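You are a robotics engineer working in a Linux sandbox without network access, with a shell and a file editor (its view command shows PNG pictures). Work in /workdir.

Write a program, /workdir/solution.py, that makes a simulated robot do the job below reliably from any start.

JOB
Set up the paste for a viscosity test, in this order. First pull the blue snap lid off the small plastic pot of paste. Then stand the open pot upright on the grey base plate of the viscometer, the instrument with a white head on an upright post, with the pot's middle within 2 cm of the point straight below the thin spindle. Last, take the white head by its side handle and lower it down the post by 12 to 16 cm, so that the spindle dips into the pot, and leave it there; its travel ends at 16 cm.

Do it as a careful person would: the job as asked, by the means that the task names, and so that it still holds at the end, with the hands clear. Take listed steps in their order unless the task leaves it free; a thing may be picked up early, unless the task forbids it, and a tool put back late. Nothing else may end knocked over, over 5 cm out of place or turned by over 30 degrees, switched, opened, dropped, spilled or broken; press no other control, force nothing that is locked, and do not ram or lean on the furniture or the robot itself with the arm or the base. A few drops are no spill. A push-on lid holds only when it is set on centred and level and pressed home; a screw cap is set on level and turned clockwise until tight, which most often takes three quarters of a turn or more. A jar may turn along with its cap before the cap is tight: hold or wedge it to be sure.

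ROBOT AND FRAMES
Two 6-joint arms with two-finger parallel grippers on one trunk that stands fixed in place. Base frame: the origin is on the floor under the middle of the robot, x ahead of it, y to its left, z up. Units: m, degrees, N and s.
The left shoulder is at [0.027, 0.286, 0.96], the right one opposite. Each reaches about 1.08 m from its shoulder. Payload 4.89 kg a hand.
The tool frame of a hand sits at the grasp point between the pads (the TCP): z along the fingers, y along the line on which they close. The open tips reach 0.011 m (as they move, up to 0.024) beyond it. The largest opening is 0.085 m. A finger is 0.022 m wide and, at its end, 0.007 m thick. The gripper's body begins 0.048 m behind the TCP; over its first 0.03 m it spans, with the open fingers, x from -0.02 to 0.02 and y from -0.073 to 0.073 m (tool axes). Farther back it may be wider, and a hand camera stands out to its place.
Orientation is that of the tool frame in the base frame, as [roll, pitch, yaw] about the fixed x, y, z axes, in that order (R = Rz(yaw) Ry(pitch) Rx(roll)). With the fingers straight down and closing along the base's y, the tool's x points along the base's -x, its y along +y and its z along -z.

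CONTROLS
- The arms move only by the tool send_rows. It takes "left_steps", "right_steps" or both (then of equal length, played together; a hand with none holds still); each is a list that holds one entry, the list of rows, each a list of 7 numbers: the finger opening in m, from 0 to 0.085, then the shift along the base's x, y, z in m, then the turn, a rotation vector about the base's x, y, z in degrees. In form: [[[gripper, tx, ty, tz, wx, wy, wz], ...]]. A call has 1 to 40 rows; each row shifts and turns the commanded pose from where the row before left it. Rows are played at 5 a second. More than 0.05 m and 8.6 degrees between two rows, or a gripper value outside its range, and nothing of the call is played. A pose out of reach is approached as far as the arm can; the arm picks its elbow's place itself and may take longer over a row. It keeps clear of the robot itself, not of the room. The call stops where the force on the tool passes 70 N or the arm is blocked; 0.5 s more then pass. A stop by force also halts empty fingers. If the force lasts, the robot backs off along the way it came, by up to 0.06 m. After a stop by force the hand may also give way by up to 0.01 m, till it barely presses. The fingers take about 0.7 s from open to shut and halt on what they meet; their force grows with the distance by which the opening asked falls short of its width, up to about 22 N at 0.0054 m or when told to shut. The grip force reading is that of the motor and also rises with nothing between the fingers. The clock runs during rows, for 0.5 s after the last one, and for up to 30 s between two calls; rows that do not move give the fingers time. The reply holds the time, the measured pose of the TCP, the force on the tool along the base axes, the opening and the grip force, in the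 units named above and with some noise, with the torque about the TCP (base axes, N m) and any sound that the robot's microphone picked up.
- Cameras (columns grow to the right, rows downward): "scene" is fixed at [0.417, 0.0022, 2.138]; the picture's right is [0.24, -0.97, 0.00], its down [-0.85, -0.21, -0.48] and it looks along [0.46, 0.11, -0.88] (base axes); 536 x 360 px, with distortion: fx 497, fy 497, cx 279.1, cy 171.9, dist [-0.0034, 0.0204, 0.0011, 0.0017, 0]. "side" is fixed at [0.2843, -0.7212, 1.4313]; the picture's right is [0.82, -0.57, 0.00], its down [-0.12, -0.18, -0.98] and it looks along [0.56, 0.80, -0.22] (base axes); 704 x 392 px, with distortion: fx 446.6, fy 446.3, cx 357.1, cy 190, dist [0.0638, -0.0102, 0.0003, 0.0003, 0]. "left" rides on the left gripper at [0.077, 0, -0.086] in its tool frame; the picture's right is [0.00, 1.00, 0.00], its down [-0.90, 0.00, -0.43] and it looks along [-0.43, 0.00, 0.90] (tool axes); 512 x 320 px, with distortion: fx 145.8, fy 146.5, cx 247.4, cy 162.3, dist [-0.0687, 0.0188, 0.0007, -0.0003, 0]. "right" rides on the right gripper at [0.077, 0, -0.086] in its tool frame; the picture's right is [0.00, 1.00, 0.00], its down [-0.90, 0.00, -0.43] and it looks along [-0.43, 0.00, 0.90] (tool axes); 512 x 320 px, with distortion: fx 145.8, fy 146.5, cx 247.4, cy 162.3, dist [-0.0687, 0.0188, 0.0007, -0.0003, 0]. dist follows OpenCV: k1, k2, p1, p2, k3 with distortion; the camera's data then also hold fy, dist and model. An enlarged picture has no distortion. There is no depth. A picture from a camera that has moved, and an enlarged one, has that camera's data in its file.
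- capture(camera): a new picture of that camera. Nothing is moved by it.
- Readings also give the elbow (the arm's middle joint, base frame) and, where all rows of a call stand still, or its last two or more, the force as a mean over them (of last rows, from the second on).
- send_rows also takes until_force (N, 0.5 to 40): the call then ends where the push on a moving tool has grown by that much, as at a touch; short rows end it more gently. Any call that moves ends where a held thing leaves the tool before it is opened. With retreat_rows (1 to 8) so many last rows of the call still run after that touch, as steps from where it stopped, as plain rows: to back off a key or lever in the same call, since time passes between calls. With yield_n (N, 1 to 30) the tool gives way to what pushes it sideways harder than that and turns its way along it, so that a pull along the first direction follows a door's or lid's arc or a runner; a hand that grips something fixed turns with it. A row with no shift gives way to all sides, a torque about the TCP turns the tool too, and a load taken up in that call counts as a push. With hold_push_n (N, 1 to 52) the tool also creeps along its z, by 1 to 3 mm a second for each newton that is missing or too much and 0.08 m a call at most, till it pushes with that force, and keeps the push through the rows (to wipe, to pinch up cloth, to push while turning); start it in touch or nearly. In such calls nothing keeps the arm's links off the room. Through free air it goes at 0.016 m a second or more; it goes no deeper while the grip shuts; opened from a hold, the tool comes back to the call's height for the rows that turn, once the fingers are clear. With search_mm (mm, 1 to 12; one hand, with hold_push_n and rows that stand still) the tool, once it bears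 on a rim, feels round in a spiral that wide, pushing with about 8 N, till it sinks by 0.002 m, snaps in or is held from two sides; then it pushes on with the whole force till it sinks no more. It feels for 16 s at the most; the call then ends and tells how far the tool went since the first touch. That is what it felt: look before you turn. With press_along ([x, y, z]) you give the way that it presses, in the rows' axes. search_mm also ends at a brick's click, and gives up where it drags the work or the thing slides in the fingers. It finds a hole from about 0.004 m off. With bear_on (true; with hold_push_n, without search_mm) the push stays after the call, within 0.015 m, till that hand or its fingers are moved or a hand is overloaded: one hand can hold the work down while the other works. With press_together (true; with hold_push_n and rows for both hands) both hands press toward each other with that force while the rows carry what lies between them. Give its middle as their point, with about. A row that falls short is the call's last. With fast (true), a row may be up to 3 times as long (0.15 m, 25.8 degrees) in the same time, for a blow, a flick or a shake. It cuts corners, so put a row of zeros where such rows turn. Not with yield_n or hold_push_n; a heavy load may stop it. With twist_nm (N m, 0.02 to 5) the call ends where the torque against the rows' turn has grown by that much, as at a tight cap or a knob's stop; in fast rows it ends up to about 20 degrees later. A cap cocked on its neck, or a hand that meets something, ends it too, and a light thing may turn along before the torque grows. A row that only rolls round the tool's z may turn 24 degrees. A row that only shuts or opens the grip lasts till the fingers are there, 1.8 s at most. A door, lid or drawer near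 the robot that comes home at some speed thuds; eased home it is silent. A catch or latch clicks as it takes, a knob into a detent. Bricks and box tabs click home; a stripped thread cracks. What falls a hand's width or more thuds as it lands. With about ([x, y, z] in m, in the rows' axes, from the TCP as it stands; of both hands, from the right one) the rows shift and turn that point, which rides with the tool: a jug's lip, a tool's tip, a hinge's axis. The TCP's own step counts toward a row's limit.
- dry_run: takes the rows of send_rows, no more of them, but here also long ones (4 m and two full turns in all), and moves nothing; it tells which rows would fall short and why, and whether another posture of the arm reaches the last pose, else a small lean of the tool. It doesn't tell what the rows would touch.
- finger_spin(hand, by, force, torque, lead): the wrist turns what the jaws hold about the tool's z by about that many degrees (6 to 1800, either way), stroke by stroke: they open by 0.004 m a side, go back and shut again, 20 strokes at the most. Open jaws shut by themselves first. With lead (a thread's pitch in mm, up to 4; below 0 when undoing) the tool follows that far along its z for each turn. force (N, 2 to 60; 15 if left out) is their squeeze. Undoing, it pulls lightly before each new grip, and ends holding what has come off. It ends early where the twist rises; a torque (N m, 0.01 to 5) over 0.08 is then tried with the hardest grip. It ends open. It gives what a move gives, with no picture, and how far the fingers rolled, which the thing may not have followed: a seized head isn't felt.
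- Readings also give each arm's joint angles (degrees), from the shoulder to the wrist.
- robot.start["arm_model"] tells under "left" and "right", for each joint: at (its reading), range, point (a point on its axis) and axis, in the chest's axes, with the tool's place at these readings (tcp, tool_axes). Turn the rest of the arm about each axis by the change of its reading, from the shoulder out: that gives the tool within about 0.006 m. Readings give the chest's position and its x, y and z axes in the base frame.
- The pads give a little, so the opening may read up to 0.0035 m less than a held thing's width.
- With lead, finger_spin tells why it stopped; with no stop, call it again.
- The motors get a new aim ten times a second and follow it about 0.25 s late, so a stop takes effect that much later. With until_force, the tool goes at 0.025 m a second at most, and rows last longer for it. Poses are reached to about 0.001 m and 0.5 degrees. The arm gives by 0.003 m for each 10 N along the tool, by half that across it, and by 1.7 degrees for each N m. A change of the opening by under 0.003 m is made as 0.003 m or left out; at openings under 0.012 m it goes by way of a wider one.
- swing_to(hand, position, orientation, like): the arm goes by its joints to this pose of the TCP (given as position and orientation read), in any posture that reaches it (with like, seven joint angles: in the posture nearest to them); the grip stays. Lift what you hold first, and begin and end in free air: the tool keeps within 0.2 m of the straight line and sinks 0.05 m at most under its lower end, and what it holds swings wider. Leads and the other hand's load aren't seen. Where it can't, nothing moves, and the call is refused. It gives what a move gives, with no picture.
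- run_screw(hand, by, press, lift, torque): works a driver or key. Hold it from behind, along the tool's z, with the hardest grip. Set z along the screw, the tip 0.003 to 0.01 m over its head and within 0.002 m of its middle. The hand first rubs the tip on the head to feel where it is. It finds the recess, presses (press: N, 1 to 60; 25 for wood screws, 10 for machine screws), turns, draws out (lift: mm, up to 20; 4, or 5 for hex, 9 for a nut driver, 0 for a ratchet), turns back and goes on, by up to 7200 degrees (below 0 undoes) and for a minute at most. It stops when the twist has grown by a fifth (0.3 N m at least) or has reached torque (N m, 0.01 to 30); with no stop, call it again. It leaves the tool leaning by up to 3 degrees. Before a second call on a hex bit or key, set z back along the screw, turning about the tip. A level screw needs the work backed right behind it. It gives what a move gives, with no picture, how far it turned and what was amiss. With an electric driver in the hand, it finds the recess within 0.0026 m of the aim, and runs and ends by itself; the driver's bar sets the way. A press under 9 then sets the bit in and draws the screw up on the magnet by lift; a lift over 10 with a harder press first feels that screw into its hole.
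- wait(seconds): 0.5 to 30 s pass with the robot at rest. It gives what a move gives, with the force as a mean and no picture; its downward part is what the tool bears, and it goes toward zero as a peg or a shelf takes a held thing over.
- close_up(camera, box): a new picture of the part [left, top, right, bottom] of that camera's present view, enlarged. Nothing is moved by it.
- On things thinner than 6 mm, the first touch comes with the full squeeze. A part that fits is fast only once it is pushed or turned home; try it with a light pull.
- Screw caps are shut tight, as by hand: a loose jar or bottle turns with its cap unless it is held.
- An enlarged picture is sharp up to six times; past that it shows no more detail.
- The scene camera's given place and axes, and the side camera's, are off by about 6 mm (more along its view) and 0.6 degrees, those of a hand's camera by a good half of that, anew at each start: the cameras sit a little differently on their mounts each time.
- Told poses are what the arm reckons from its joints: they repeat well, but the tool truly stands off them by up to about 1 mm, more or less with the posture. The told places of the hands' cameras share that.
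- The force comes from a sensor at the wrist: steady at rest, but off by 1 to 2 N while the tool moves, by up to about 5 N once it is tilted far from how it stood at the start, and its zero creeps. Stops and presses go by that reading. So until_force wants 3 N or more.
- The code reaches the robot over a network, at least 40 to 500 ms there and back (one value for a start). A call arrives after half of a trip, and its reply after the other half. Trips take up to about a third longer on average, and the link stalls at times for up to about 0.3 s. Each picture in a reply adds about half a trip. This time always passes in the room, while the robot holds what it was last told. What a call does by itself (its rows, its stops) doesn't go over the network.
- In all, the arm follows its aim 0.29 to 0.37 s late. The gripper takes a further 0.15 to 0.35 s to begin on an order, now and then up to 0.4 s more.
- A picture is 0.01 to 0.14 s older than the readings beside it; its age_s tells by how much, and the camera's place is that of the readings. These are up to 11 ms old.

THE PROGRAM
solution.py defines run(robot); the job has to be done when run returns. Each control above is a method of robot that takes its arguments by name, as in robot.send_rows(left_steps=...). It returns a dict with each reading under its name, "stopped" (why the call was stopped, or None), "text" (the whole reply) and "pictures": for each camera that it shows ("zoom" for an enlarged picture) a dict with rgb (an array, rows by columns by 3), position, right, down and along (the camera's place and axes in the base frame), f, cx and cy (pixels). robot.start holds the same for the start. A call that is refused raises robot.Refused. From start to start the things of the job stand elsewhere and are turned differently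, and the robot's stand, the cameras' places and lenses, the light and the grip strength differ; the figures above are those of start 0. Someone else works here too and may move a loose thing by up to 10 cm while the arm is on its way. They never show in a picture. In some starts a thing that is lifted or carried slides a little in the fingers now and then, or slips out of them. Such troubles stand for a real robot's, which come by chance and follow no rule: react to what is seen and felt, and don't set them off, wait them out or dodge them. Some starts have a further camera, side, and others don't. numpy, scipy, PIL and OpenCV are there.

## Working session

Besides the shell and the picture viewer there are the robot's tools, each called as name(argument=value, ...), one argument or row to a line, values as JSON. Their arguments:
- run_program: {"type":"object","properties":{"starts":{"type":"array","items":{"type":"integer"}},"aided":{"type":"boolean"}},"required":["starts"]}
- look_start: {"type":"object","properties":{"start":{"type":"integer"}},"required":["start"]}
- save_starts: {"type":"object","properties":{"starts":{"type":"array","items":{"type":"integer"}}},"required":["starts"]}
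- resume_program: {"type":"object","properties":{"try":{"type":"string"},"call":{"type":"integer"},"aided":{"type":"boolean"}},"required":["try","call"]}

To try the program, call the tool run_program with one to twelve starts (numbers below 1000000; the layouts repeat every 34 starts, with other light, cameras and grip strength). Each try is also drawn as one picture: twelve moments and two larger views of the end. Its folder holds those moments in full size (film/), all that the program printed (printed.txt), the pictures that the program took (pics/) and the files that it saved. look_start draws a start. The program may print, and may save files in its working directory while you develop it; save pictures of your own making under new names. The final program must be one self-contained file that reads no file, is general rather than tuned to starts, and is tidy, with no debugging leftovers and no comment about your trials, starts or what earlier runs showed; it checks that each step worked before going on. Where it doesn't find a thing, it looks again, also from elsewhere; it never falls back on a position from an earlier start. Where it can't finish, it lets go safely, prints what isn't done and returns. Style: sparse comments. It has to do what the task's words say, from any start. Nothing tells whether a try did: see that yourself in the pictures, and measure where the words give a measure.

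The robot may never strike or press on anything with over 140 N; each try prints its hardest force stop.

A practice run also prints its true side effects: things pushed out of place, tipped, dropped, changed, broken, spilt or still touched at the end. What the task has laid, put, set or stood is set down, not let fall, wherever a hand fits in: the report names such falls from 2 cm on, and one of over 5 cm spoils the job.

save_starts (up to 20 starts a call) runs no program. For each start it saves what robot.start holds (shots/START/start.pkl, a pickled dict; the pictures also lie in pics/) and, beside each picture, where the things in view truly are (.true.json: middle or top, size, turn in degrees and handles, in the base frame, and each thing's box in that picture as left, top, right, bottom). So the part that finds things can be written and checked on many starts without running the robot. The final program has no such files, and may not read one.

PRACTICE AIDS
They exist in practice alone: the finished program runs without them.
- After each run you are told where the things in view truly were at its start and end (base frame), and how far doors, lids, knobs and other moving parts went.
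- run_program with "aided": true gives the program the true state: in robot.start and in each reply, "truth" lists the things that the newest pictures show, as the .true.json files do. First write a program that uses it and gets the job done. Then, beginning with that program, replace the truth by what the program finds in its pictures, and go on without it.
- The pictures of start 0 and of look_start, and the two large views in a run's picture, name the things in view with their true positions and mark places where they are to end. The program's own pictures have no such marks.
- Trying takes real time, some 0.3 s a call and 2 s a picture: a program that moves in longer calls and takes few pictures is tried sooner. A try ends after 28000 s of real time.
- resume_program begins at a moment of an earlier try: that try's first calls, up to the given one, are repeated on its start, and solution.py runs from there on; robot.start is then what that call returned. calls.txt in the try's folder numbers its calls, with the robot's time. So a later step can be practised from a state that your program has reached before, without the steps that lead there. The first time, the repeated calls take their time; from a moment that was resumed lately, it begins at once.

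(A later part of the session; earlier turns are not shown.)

View /workdir/dev/m110.png

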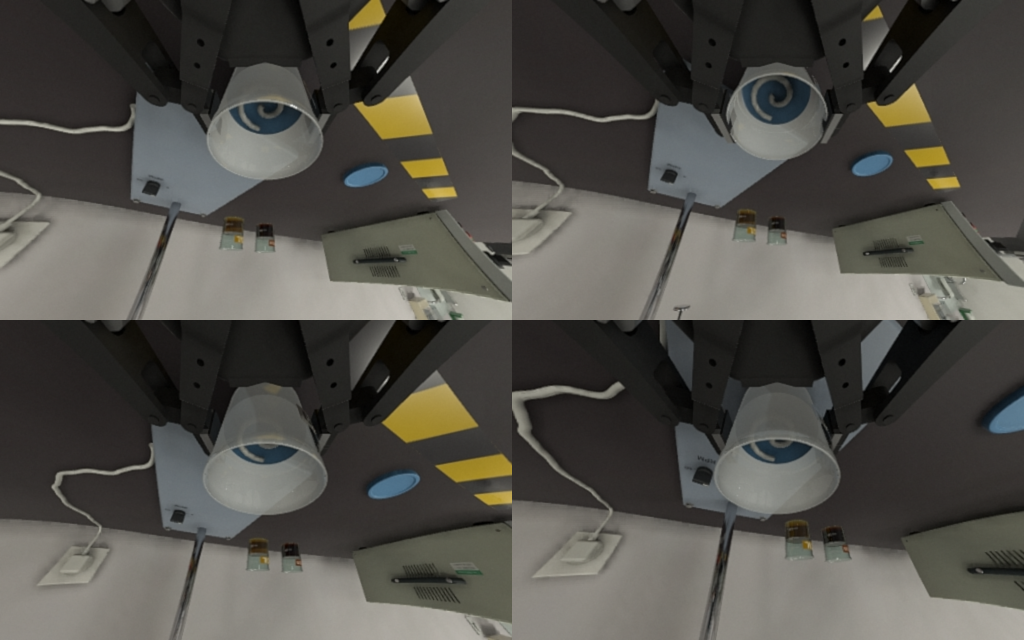

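run_program(
  starts=[20011,31022,42033,53044,64055,75066,86077,97088,108099,119110,130121,141132],
)

```text
start 20011: the program ran to its end; ended at 132 s after 74 calls; force stops 0; side effects: none; picture: runs/016_start20011/film.png
truly, at the start (base frame, m): mixing cup middle [0.803, 0.136, 0.873], turned -47.0 degrees; viscometer base top [0.95, 0.0, 0.846], turned -90.0 degrees; viscometer head middle [0.969, -0.001, 1.282], slid to 0.0 (shut 0.0, open 0.16)
truly, at the end (base frame, m): mixing cup middle [0.949, 0.0, 0.889], turned -69.0 degrees; viscometer base top [0.95, 0.0, 0.846], turned -90.0 degrees; viscometer head middle [0.969, -0.001, 1.135], slid to 0.1469 (shut 0.0, open 0.16); viscometer start button middle [0.868, -0.022, 1.124], slid to -0.0 (shut 0.0, open 0.003); viscometer power button middle [0.868, 0.022, 1.124], slid to -0.0 (shut 0.0, open 0.003); viscometer spindle middle [0.95, 0.0, 0.91], turned to 0.0 degrees (shut 0.0, open 360.0); viscometer speed dial middle [1.08, -0.06, 0.857], turned to 0.0 degrees (shut 0.0, open 160.0); lid middle [0.824, 0.254, 0.835], turned -49.0 degrees; viscometer cord middle [1.148, -0.237, 0.838]
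truly, parts that move: viscometer head slides from 0 (shut) to 160 (open) mm: 0 at the start, 0 to 146.9 on the way, 146.9 at the end; viscometer power button slides from 0 (shut) to 3 (open) mm: -0 at the start, -0 to -0 on the way, -0 at the end; viscometer start button slides from 0 (shut) to 3 (open) mm: -0 at the start, -0 to -0 on the way, -0 at the end; viscometer spindle turns from 0 (shut) to 360 (open) degrees: 0 at the start, 0 to 0 on the way, 0 at the end; third electrical bench drawer slides from 0 (shut) to 360 (open) mm: 0 at the start, 0 to 0 on the way, 0 at the end; viscometer speed dial turns from 0 (shut) to 160 (open) degrees: 0 at the start, 0 to 0 on the way, 0 at the end; fourth electrical bench drawer slides from 0 (shut) to 360 (open) mm: 0 at the start, 0 to 0 on the way, 0 at the end
Done: the pot stands under the spindle and the head is 14.7 cm down.

start 31022: the program ran to its end; ended at 162 s after 74 calls; force stops 0; side effects: none; picture: runs/016_start31022/film.png
truly, at the start (base frame, m): mixing cup middle [0.854, 0.262, 0.873], turned 134.0 degrees; viscometer base top [0.95, -0.1, 0.846], turned -90.0 degrees; viscometer head middle [0.969, -0.101, 1.282], slid to 0.0 (shut 0.0, open 0.16)
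truly, at the end (base frame, m): mixing cup middle [0.948, -0.099, 0.889], turned 54.0 degrees; viscometer base top [0.95, -0.1, 0.846], turned -90.0 degrees; viscometer head middle [0.969, -0.101, 1.135], slid to 0.1475 (shut 0.0, open 0.16); viscometer start button middle [0.868, -0.122, 1.123], slid to -0.0 (shut 0.0, open 0.003); viscometer power button middle [0.868, -0.078, 1.123], slid to -0.0 (shut 0.0, open 0.003); viscometer spindle middle [0.95, -0.1, 0.91], turned to 0.0 degrees (shut 0.0, open 360.0); viscometer speed dial middle [1.08, -0.16, 0.857], turned to 0.0 degrees (shut 0.0, open 160.0); lid middle [0.823, 0.154, 0.835], turned 79.0 degrees; viscometer cord middle [1.148, -0.337, 0.838]
truly, parts that move: viscometer head slides from 0 (shut) to 160 (open) mm: 0 at the start, 0 to 147.5 on the way, 147.5 at the end; viscometer start button slides from 0 (shut) to 3 (open) mm: -0 at the start, -0 to -0 on the way, -0 at the end; viscometer power button slides from 0 (shut) to 3 (open) mm: -0 at the start, -0 to -0 on the way, -0 at the end; viscometer spindle turns from 0 (shut) to 360 (open) degrees: 0 at the start, 0 to 0 on the way, 0 at the end; third electrical bench drawer slides from 0 (shut) to 360 (open) mm: 0 at the start, 0 to 0 on the way, 0 at the end; withstand tester voltage dial turns from 0 (shut) to 230 (open) degrees: 0 at the start, 0 to 0 on the way, 0 at the end; viscometer speed dial turns from 0 (shut) to 160 (open) degrees: 0 at the start, 0 to 0 on the way, 0 at the end; fourth electrical bench drawer slides from 0 (shut) to 360 (open) mm: 0 at the start, 0 to 0 on the way, 0 at the end
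Done: the pot stands under the spindle and the head is 14.8 cm down.

start 42033: the program ran to its end; ended at 139 s after 77 calls; force stops 0; side effects: none; picture: runs/016_start42033/film.png
truly, at the start (base frame, m): mixing cup middle [0.995, 0.1, 0.873], turned -51.0 degrees; viscometer base top [0.95, -0.05, 0.846], turned -90.0 degrees; viscometer head middle [0.969, -0.051, 1.282], slid to 0.0 (shut 0.0, open 0.16)
truly, at the end (base frame, m): mixing cup middle [0.951, -0.05, 0.889], turned -80.0 degrees; viscometer base top [0.95, -0.05, 0.846], turned -90.0 degrees; viscometer head middle [0.969, -0.051, 1.134], slid to 0.148 (shut 0.0, open 0.16); viscometer start button middle [0.868, -0.072, 1.123], slid to -0.0 (shut 0.0, open 0.003); viscometer power button middle [0.868, -0.028, 1.123], slid to -0.0 (shut 0.0, open 0.003); viscometer spindle middle [0.95, -0.05, 0.909], turned to 0.0 degrees (shut 0.0, open 360.0); viscometer speed dial middle [1.08, -0.11, 0.857], turned to 0.0 degrees (shut 0.0, open 160.0); lid middle [0.823, 0.203, 0.835], turned -58.0 degrees; viscometer cord middle [1.148, -0.287, 0.838]
truly, parts that move: viscometer head slides from 0 (shut) to 160 (open) mm: 0 at the start, 0 to 148 on the way, 148 at the end; viscometer start button slides from 0 (shut) to 3 (open) mm: -0 at the start, -0 to -0 on the way, -0 at the end; viscometer power button slides from 0 (shut) to 3 (open) mm: -0 at the start, -0 to -0 on the way, -0 at the end; viscometer spindle turns from 0 (shut) to 360 (open) degrees: 0 at the start, 0 to 0 on the way, 0 at the end; viscometer speed dial turns from 0 (shut) to 160 (open) degrees: 0 at the start, 0 to 0 on the way, 0 at the end; third electrical bench drawer slides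 from 0 (shut) to 360 (open) mm: 0 at the start, 0 to 0 on the way, 0 at the end
Done: the pot stands under the spindle and the head is 14.9 cm down.

start 53044: the program ran to its end; ended at 136 s after 72 calls; force stops 0; side effects: none; picture: runs/016_start53044/film.png
truly, at the start (base frame, m): mixing cup middle [0.687, 0.149, 0.873], turned -63.0 degrees; viscometer base top [0.95, -0.05, 0.846], turned -90.0 degrees; viscometer head middle [0.969, -0.051, 1.282], slid to 0.0 (shut 0.0, open 0.16)
truly, at the end (base frame, m): mixing cup middle [0.949, -0.05, 0.889], turned -87.0 degrees; viscometer base top [0.95, -0.05, 0.846], turned -90.0 degrees; viscometer head middle [0.969, -0.051, 1.134], slid to 0.1477 (shut 0.0, open 0.16); viscometer start button middle [0.868, -0.072, 1.123], slid to -0.0 (shut 0.0, open 0.003); viscometer power button middle [0.868, -0.028, 1.123], slid to -0.0 (shut 0.0, open 0.003); viscometer spindle middle [0.95, -0.05, 0.91], turned to 0.0 degrees (shut 0.0, open 360.0); viscometer speed dial middle [1.08, -0.11, 0.857], turned to 0.0 degrees (shut 0.0, open 160.0); lid middle [0.824, 0.203, 0.835], turned -64.0 degrees; viscometer cord middle [1.148, -0.287, 0.838]
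truly, parts that move: viscometer head slides from 0 (shut) to 160 (open) mm: 0 at the start, 0 to 147.7 on the way, 147.7 at the end; viscometer start button slides from 0 (shut) to 3 (open) mm: -0 at the start, -0 to -0 on the way, -0 at the end; viscometer power button slides from 0 (shut) to 3 (open) mm: -0 at the start, -0 to -0 on the way, -0 at the end; viscometer spindle turns from 0 (shut) to 360 (open) degrees: 0 at the start, 0 to 0 on the way, 0 at the end; third electrical bench drawer slides from 0 (shut) to 360 (open) mm: 0 at the start, 0 to 0 on the way, 0 at the end; viscometer speed dial turns from 0 (shut) to 160 (open) degrees: 0 at the start, 0 to 0 on the way, 0 at the end
Done: the pot stands under the spindle and the head is 14.8 cm down.

start 64055: the program ran to its end; ended at 136 s after 74 calls; force stops 0; side effects: none; picture: runs/016_start64055/film.png
truly, at the start (base frame, m): mixing cup middle [0.869, 0.25, 0.873], turned -86.0 degrees; viscometer base top [0.95, 0.0, 0.846], turned -90.0 degrees; viscometer head middle [0.969, -0.001, 1.282], slid to 0.0 (shut 0.0, open 0.16)
truly, at the end (base frame, m): mixing cup middle [0.952, 0.003, 0.889], turned -116.0 degrees; viscometer base top [0.95, 0.0, 0.846], turned -90.0 degrees; viscometer head middle [0.969, -0.001, 1.135], slid to 0.1468 (shut 0.0, open 0.16); viscometer start button middle [0.868, -0.022, 1.124], slid to -0.0 (shut 0.0, open 0.003); viscometer power button middle [0.868, 0.022, 1.124], slid to -0.0 (shut 0.0, open 0.003); viscometer spindle middle [0.95, 0.0, 0.911], turned to 0.0 degrees (shut 0.0, open 360.0); viscometer speed dial middle [1.08, -0.06, 0.857], turned to 0.0 degrees (shut 0.0, open 160.0); lid middle [0.824, 0.256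, 0.835], turned -98.0 degrees; viscometer cord middle [1.148, -0.237, 0.838]
truly, parts that move: viscometer head slides from 0 (shut) to 160 (open) mm: 0 at the start, 0 to 146.8 on the way, 146.8 at the end; viscometer power button slides from 0 (shut) to 3 (open) mm: -0 at the start, -0 to -0 on the way, -0 at the end; viscometer start button slides from 0 (shut) to 3 (open) mm: -0 at the start, -0 to -0 on the way, -0 at the end; viscometer spindle turns from 0 (shut) to 360 (open) degrees: 0 at the start, 0 to 0 on the way, 0 at the end; third electrical bench drawer slides from 0 (shut) to 360 (open) mm: 0 at the start, 0 to 0 on the way, 0 at the end; viscometer speed dial turns from 0 (shut) to 160 (open) degrees: 0 at the start, 0 to 0 on the way, 0 at the end
Done: the pot stands under the spindle and the head is 14.7 cm down.

start 75066: the program ran to its end; ended at 135 s after 75 calls; force stops 0; side effects: none; picture: runs/016_start75066/film.png
truly, at the start (base frame, m): mixing cup middle [0.767, -0.214, 0.873], turned -99.0 degrees; viscometer base top [0.95, -0.1, 0.846], turned -90.0 degrees; viscometer head middle [0.969, -0.101, 1.282], slid to 0.0 (shut 0.0, open 0.16)
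truly, at the end (base frame, m): mixing cup middle [0.949, -0.103, 0.889], turned -104.0 degrees; viscometer base top [0.95, -0.1, 0.846], turned -90.0 degrees; viscometer head middle [0.969, -0.101, 1.135], slid to 0.1468 (shut 0.0, open 0.16); viscometer start button middle [0.868, -0.122, 1.124], slid to -0.0 (shut 0.0, open 0.003); viscometer power button middle [0.868, -0.078, 1.124], slid to -0.0 (shut 0.0, open 0.003); viscometer spindle middle [0.95, -0.1, 0.911], turned to 0.0 degrees (shut 0.0, open 360.0); viscometer speed dial middle [1.08, -0.16, 0.857], turned to 0.0 degrees (shut 0.0, open 160.0); lid middle [0.823, 0.152, 0.835], turned -79.0 degrees; viscometer cord middle [1.148, -0.337, 0.838]
truly, parts that move: viscometer head slides from 0 (shut) to 160 (open) mm: 0 at the start, 0 to 146.8 on the way, 146.8 at the end; viscometer start button slides from 0 (shut) to 3 (open) mm: -0 at the start, -0 to -0 on the way, -0 at the end; viscometer power button slides from 0 (shut) to 3 (open) mm: -0 at the start, -0 to -0 on the way, -0 at the end; viscometer spindle turns from 0 (shut) to 360 (open) degrees: 0 at the start, 0 to 0 on the way, 0 at the end; fourth electrical bench drawer slides from 0 (shut) to 360 (open) mm: 0 at the start, 0 to 0 on the way, 0 at the end; viscometer speed dial turns from 0 (shut) to 160 (open) degrees: 0 at the start, 0 to 0 on the way, 0 at the end; third electrical bench drawer slides from 0 (shut) to 360 (open) mm: 0 at the start, 0 to 0 on the way, 0 at the end
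Done: the pot stands under the spindle and the head is 14.8 cm down.

start 86077: the program ran to its end; ended at 140 s after 74 calls; force stops 0; side effects: none; picture: runs/016_start86077/film.png
truly, at the start (base frame, m): mixing cup middle [0.875, 0.293, 0.873], turned -66.0 degrees; viscometer base top [0.95, -0.05, 0.846], turned -90.0 degrees; viscometer head middle [0.969, -0.051, 1.282], slid to 0.0 (shut 0.0, open 0.16)
truly, at the end (base frame, m): mixing cup middle [0.947, -0.052, 0.889], turned -124.0 degrees; viscometer base top [0.95, -0.05, 0.846], turned -90.0 degrees; viscometer head middle [0.969, -0.051, 1.134], slid to 0.148 (shut 0.0, open 0.16); viscometer start button middle [0.868, -0.072, 1.123], slid to -0.0 (shut 0.0, open 0.003); viscometer power button middle [0.868, -0.028, 1.123], slid to -0.0 (shut 0.0, open 0.003); viscometer spindle middle [0.95, -0.05, 0.909], turned to 0.0 degrees (shut 0.0, open 360.0); viscometer speed dial middle [1.08, -0.11, 0.857], turned to 0.0 degrees (shut 0.0, open 160.0); lid middle [0.823, 0.208, 0.835], turned -101.0 degrees; viscometer cord middle [1.148, -0.287, 0.838]
truly, parts that move: viscometer head slides from 0 (shut) to 160 (open) mm: 0 at the start, 0 to 148 on the way, 148 at the end; viscometer start button slides from 0 (shut) to 3 (open) mm: -0 at the start, -0 to -0 on the way, -0 at the end; viscometer power button slides from 0 (shut) to 3 (open) mm: -0 at the start, -0 to -0 on the way, -0 at the end; viscometer spindle turns from 0 (shut) to 360 (open) degrees: 0 at the start, 0 to 0 on the way, 0 at the end; third electrical bench drawer slides from 0 (shut) to 360 (open) mm: 0 at the start, 0 to 0 on the way, 0 at the end; withstand tester voltage dial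 turns from 0 (shut) to 230 (open) degrees: 0 at the start, 0 to 0 on the way, 0 at the end; viscometer speed dial turns from 0 (shut) to 160 (open) degrees: 0 at the start, 0 to 0 on the way, 0 at the end; fourth electrical bench drawer slides from 0 (shut) to 360 (open) mm: 0 at the start, 0 to 0 on the way, 0 at the end
Done: the pot stands under the spindle and the head is 14.8 cm down.

start 97088: the program ran to its end; ended at 138 s after 74 calls; force stops 0; side effects: none; picture: runs/016_start97088/film.png
truly, at the start (base frame, m): mixing cup middle [0.766, 0.301, 0.873], turned 11.0 degrees; viscometer base top [0.95, -0.05, 0.846], turned -90.0 degrees; viscometer head middle [0.969, -0.051, 1.282], slid to 0.0 (shut 0.0, open 0.16)
truly, at the end (base frame, m): mixing cup middle [0.95, -0.051, 0.889], turned -54.0 degrees; viscometer base top [0.95, -0.05, 0.846], turned -90.0 degrees; viscometer head middle [0.969, -0.051, 1.135], slid to 0.1469 (shut 0.0, open 0.16); viscometer start button middle [0.868, -0.072, 1.124], slid to -0.0 (shut 0.0, open 0.003); viscometer power button middle [0.868, -0.028, 1.124], slid to -0.0 (shut 0.0, open 0.003); viscometer spindle middle [0.95, -0.05, 0.91], turned to 0.0 degrees (shut 0.0, open 360.0); viscometer speed dial middle [1.08, -0.11, 0.857], turned to 0.0 degrees (shut 0.0, open 160.0); lid middle [0.824, 0.202, 0.835], turned -32.0 degrees; viscometer cord middle [1.148, -0.287, 0.838]
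truly, parts that move: viscometer head slides from 0 (shut) to 160 (open) mm: 0 at the start, 0 to 146.9 on the way, 146.9 at the end; viscometer start button slides from 0 (shut) to 3 (open) mm: -0 at the start, -0 to -0 on the way, -0 at the end; viscometer power button slides from 0 (shut) to 3 (open) mm: -0 at the start, -0 to -0 on the way, -0 at the end; viscometer spindle turns from 0 (shut) to 360 (open) degrees: 0 at the start, 0 to 0 on the way, 0 at the end; third electrical bench drawer slides from 0 (shut) to 360 (open) mm: 0 at the start, 0 to 0 on the way, 0 at the end; withstand tester voltage dial turns from 0 (shut) to 230 (open) degrees: 0 at the start, 0 to 0 on the way, 0 at the end; viscometer speed dial turns from 0 (shut) to 160 (open) degrees: 0 at the start, 0 to 0 on the way, 0 at the end
Done: the pot stands under the spindle and the head is 14.7 cm down.

start 108099: the program ran to its end; ended at 141 s after 74 calls; force stops 0; side effects: none; picture: runs/016_start108099/film.png
truly, at the start (base frame, m): mixing cup middle [0.972, 0.291, 0.873], turned -72.0 degrees; viscometer base top [0.95, 0.0, 0.846], turned -90.0 degrees; viscometer head middle [0.969, -0.001, 1.282], slid to 0.0 (shut 0.0, open 0.16)
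truly, at the end (base frame, m): mixing cup middle [0.949, 0.003, 0.889], turned -106.0 degrees; viscometer base top [0.95, 0.0, 0.846], turned -90.0 degrees; viscometer head middle [0.969, -0.001, 1.134], slid to 0.1477 (shut 0.0, open 0.16); viscometer start button middle [0.868, -0.022, 1.123], slid to -0.0 (shut 0.0, open 0.003); viscometer power button middle [0.868, 0.022, 1.123], slid to -0.0 (shut 0.0, open 0.003); viscometer spindle middle [0.95, 0.0, 0.91], turned to 0.0 degrees (shut 0.0, open 360.0); viscometer speed dial middle [1.08, -0.06, 0.857], turned to 0.0 degrees (shut 0.0, open 160.0); lid middle [0.82, 0.253, 0.835], turned -86.0 degrees; viscometer cord middle [1.148, -0.237, 0.838]
truly, parts that move: viscometer head slides from 0 (shut) to 160 (open) mm: 0 at the start, 0 to 147.7 on the way, 147.7 at the end; viscometer power button slides from 0 (shut) to 3 (open) mm: -0 at the start, -0 to -0 on the way, -0 at the end; viscometer start button slides from 0 (shut) to 3 (open) mm: -0 at the start, -0 to -0 on the way, -0 at the end; viscometer spindle turns from 0 (shut) to 360 (open) degrees: 0 at the start, 0 to 0 on the way, 0 at the end; third electrical bench drawer slides from 0 (shut) to 360 (open) mm: 0 at the start, 0 to 0 on the way, 0 at the end; viscometer speed dial turns from 0 (shut) to 160 (open) degrees: 0 at the start, 0 to 0 on the way, 0 at the end
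Done: the pot stands under the spindle and the head is 14.8 cm down.

start 119110: the program ran to its end; ended at 148 s after 76 calls; force stops 0; side effects: none; picture: runs/016_start119110/film.png
truly, at the start (base frame, m): mixing cup middle [0.977, 0.182, 0.873], turned -115.0 degrees; viscometer base top [0.95, 0.0, 0.846], turned -90.0 degrees; viscometer head middle [0.969, -0.001, 1.282], slid to 0.0 (shut 0.0, open 0.16)
truly, at the end (base frame, m): mixing cup middle [0.946, -0.002, 0.889], turned -143.0 degrees; viscometer base top [0.95, 0.0, 0.846], turned -90.0 degrees; viscometer head middle [0.969, -0.001, 1.135], slid to 0.1476 (shut 0.0, open 0.16); viscometer start button middle [0.868, -0.022, 1.123], slid to -0.0 (shut 0.0, open 0.003); viscometer power button middle [0.868, 0.022, 1.123], slid to -0.0 (shut 0.0, open 0.003); viscometer spindle middle [0.95, 0.0, 0.91], turned to 0.0 degrees (shut 0.0, open 360.0); viscometer speed dial middle [1.08, -0.06, 0.857], turned to 0.0 degrees (shut 0.0, open 160.0); lid middle [0.821, 0.255, 0.835], turned -124.0 degrees; viscometer cord middle [1.148, -0.237, 0.838]
truly, parts that move: viscometer head slides from 0 (shut) to 160 (open) mm: 0 at the start, 0 to 147.6 on the way, 147.6 at the end; viscometer power button slides from 0 (shut) to 3 (open) mm: -0 at the start, -0 to -0 on the way, -0 at the end; viscometer start button slides from 0 (shut) to 3 (open) mm: -0 at the start, -0 to -0 on the way, -0 at the end; viscometer spindle turns from 0 (shut) to 360 (open) degrees: 0 at the start, 0 to 0 on the way, 0 at the end; viscometer speed dial turns from 0 (shut) to 160 (open) degrees: 0 at the start, 0 to 0 on the way, 0 at the end
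Done: the pot stands under the spindle and the head is 14.7 cm down.

start 130121: the program ran to its end; ended at 165 s after 76 calls; force stops 0; side effects: none; picture: runs/016_start130121/film.png
truly, at the start (base frame, m): mixing cup middle [1.003, 0.115, 0.873], turned 79.0 degrees; viscometer base top [0.95, -0.15, 0.846], turned -90.0 degrees; viscometer head middle [0.969, -0.151, 1.282], slid to 0.0 (shut 0.0, open 0.16)
truly, at the end (base frame, m): mixing cup middle [0.951, -0.15, 0.889], turned 36.0 degrees; viscometer base top [0.95, -0.15, 0.846], turned -90.0 degrees; viscometer head middle [0.969, -0.151, 1.134], slid to 0.1477 (shut 0.0, open 0.16); viscometer start button middle [0.868, -0.172, 1.123], slid to -0.0 (shut 0.0, open 0.003); viscometer power button middle [0.868, -0.128, 1.123], slid to -0.0 (shut 0.0, open 0.003); viscometer spindle middle [0.95, -0.15, 0.91], turned to 0.0 degrees (shut 0.0, open 360.0); viscometer speed dial middle [1.08, -0.21, 0.857], turned to 0.0 degrees (shut 0.0, open 160.0); lid middle [0.823, 0.102, 0.835], turned 64.0 degrees; viscometer cord middle [1.148, -0.387, 0.838]
truly, parts that move: viscometer head slides from 0 (shut) to 160 (open) mm: 0 at the start, 0 to 147.7 on the way, 147.7 at the end; viscometer start button slides from 0 (shut) to 3 (open) mm: -0 at the start, -0 to -0 on the way, -0 at the end; viscometer power button slides from 0 (shut) to 3 (open) mm: -0 at the start, -0 to -0 on the way, -0 at the end; viscometer spindle turns from 0 (shut) to 360 (open) degrees: 0 at the start, 0 to 0 on the way, 0 at the end; withstand tester voltage dial turns from 0 (shut) to 230 (open) degrees: 0 at the start, 0 to 0 on the way, 0 at the end; third electrical bench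 drawer slides from 0 (shut) to 360 (open) mm: 0 at the start, 0 to 0 on the way, 0 at the end; viscometer speed dial turns from 0 (shut) to 160 (open) degrees: 0 at the start, 0 to 0 on the way, 0 at the end
Done: the pot stands under the spindle and the head is 14.9 cm down.

start 141132: the program ran to its end; ended at 130 s after 72 calls; force stops 0; side effects: none; picture: runs/016_start141132/film.png
truly, at the start (base frame, m): mixing cup middle [0.646, 0.055, 0.873], turned -107.0 degrees; viscometer base top [0.95, -0.1, 0.846], turned -90.0 degrees; viscometer head middle [0.969, -0.101, 1.282], slid to 0.0 (shut 0.0, open 0.16)
truly, at the end (base frame, m): mixing cup middle [0.945, -0.103, 0.889], turned -130.0 degrees; viscometer base top [0.95, -0.1, 0.846], turned -90.0 degrees; viscometer head middle [0.969, -0.101, 1.135], slid to 0.1473 (shut 0.0, open 0.16); viscometer start button middle [0.868, -0.122, 1.123], slid to -0.0 (shut 0.0, open 0.003); viscometer power button middle [0.868, -0.078, 1.123], slid to -0.0 (shut 0.0, open 0.003); viscometer spindle middle [0.95, -0.1, 0.91], turned to 0.0 degrees (shut 0.0, open 360.0); viscometer speed dial middle [1.08, -0.16, 0.857], turned to 0.0 degrees (shut 0.0, open 160.0); lid middle [0.821, 0.152, 0.835], turned -104.0 degrees; viscometer cord middle [1.148, -0.337, 0.838]
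truly, parts that move: viscometer head slides from 0 (shut) to 160 (open) mm: 0 at the start, 0 to 147.3 on the way, 147.3 at the end; viscometer start button slides from 0 (shut) to 3 (open) mm: -0 at the start, -0 to -0 on the way, -0 at the end; viscometer power button slides from 0 (shut) to 3 (open) mm: -0 at the start, -0 to -0 on the way, -0 at the end; viscometer spindle turns from 0 (shut) to 360 (open) degrees: 0 at the start, 0 to 0 on the way, 0 at the end; third electrical bench drawer slides from 0 (shut) to 360 (open) mm: 0 at the start, 0 to 0 on the way, 0 at the end; viscometer speed dial turns from 0 (shut) to 160 (open) degrees: 0 at the start, 0 to 0 on the way, 0 at the end; fourth electrical bench drawer slides from 0 (shut) to 360 (open) mm: 0 at the start, 0 to 0 on the way, 0 at the end
Done: the pot stands under the spindle and the head is 14.8 cm down.
```

```bash
cd /workdir && python - <<'E'
import glob,re
def lay(pat): return {int(re.search(r'start(\d+)',d).group(1))%34 for d in glob.glob(pat)}
un=lay('runs/01[4-9]_*')
print('unaided',sorted(un)); miss=sorted(set(range(34))-un); print('missing',miss)
print([34*(6000+211*i)+m for i,m in enumerate(miss)])
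E
for d in runs/016_start42033 runs/014_start111; do awk '{printf "%s ", substr($4,1,2)}' $d/calls.txt; echo; done; ls runs/016_start42033/pics/*.png | xargs -n1 basename | tr '\n' ' '
```

```text
unaided [0, 1, 2, 3, 4, 5, 6, 7, 8, 9, 10, 13, 14, 15, 16, 17, 18, 19, 20, 21, 22, 23, 24, 28, 32, 33]
missing [11, 12, 25, 26, 27, 29, 30, 31]
[204011, 211186, 218373, 225548, 232723, 239899, 247074, 254249]
se se ca ca ca ca se se cl cl se se ca ca se cl se cl se se se ca se ca se ca se se se cl se sw se cl se cl se se se cl se se se se se se se se se se se ca se ca se ca se ca se se se cl cl cl se se sw se se se se cl se se se cl cl 
se se ca ca ca ca se se cl cl se se ca se cl se cl se se se ca se ca se ca se se se cl se sw se cl se cl se se se cl se se se se se se se se se se se ca se ca se ca se ca se se se cl cl cl se se sw se se se se cl se se se cl cl 
000_left.png 000_right.png 000_scene.png 000_side.png 004_scene.png 005_side.png 006_left.png 007_right.png 011_zoom.png 012_zoom.png 016_scene.png 017_side.png 019_zoom.png 022_zoom.png 027_left.png 030_left.png 032_left.png 037_zoom.png 043_zoom.png 045_zoom.png 050_zoom.png 066_right.png 068_right.png 071_right.png 073_right.png 078_zoom.png 079_zoom.png 080_zoom.png 091_zoom.png 096_zoom.png 097_zoom.png 
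```

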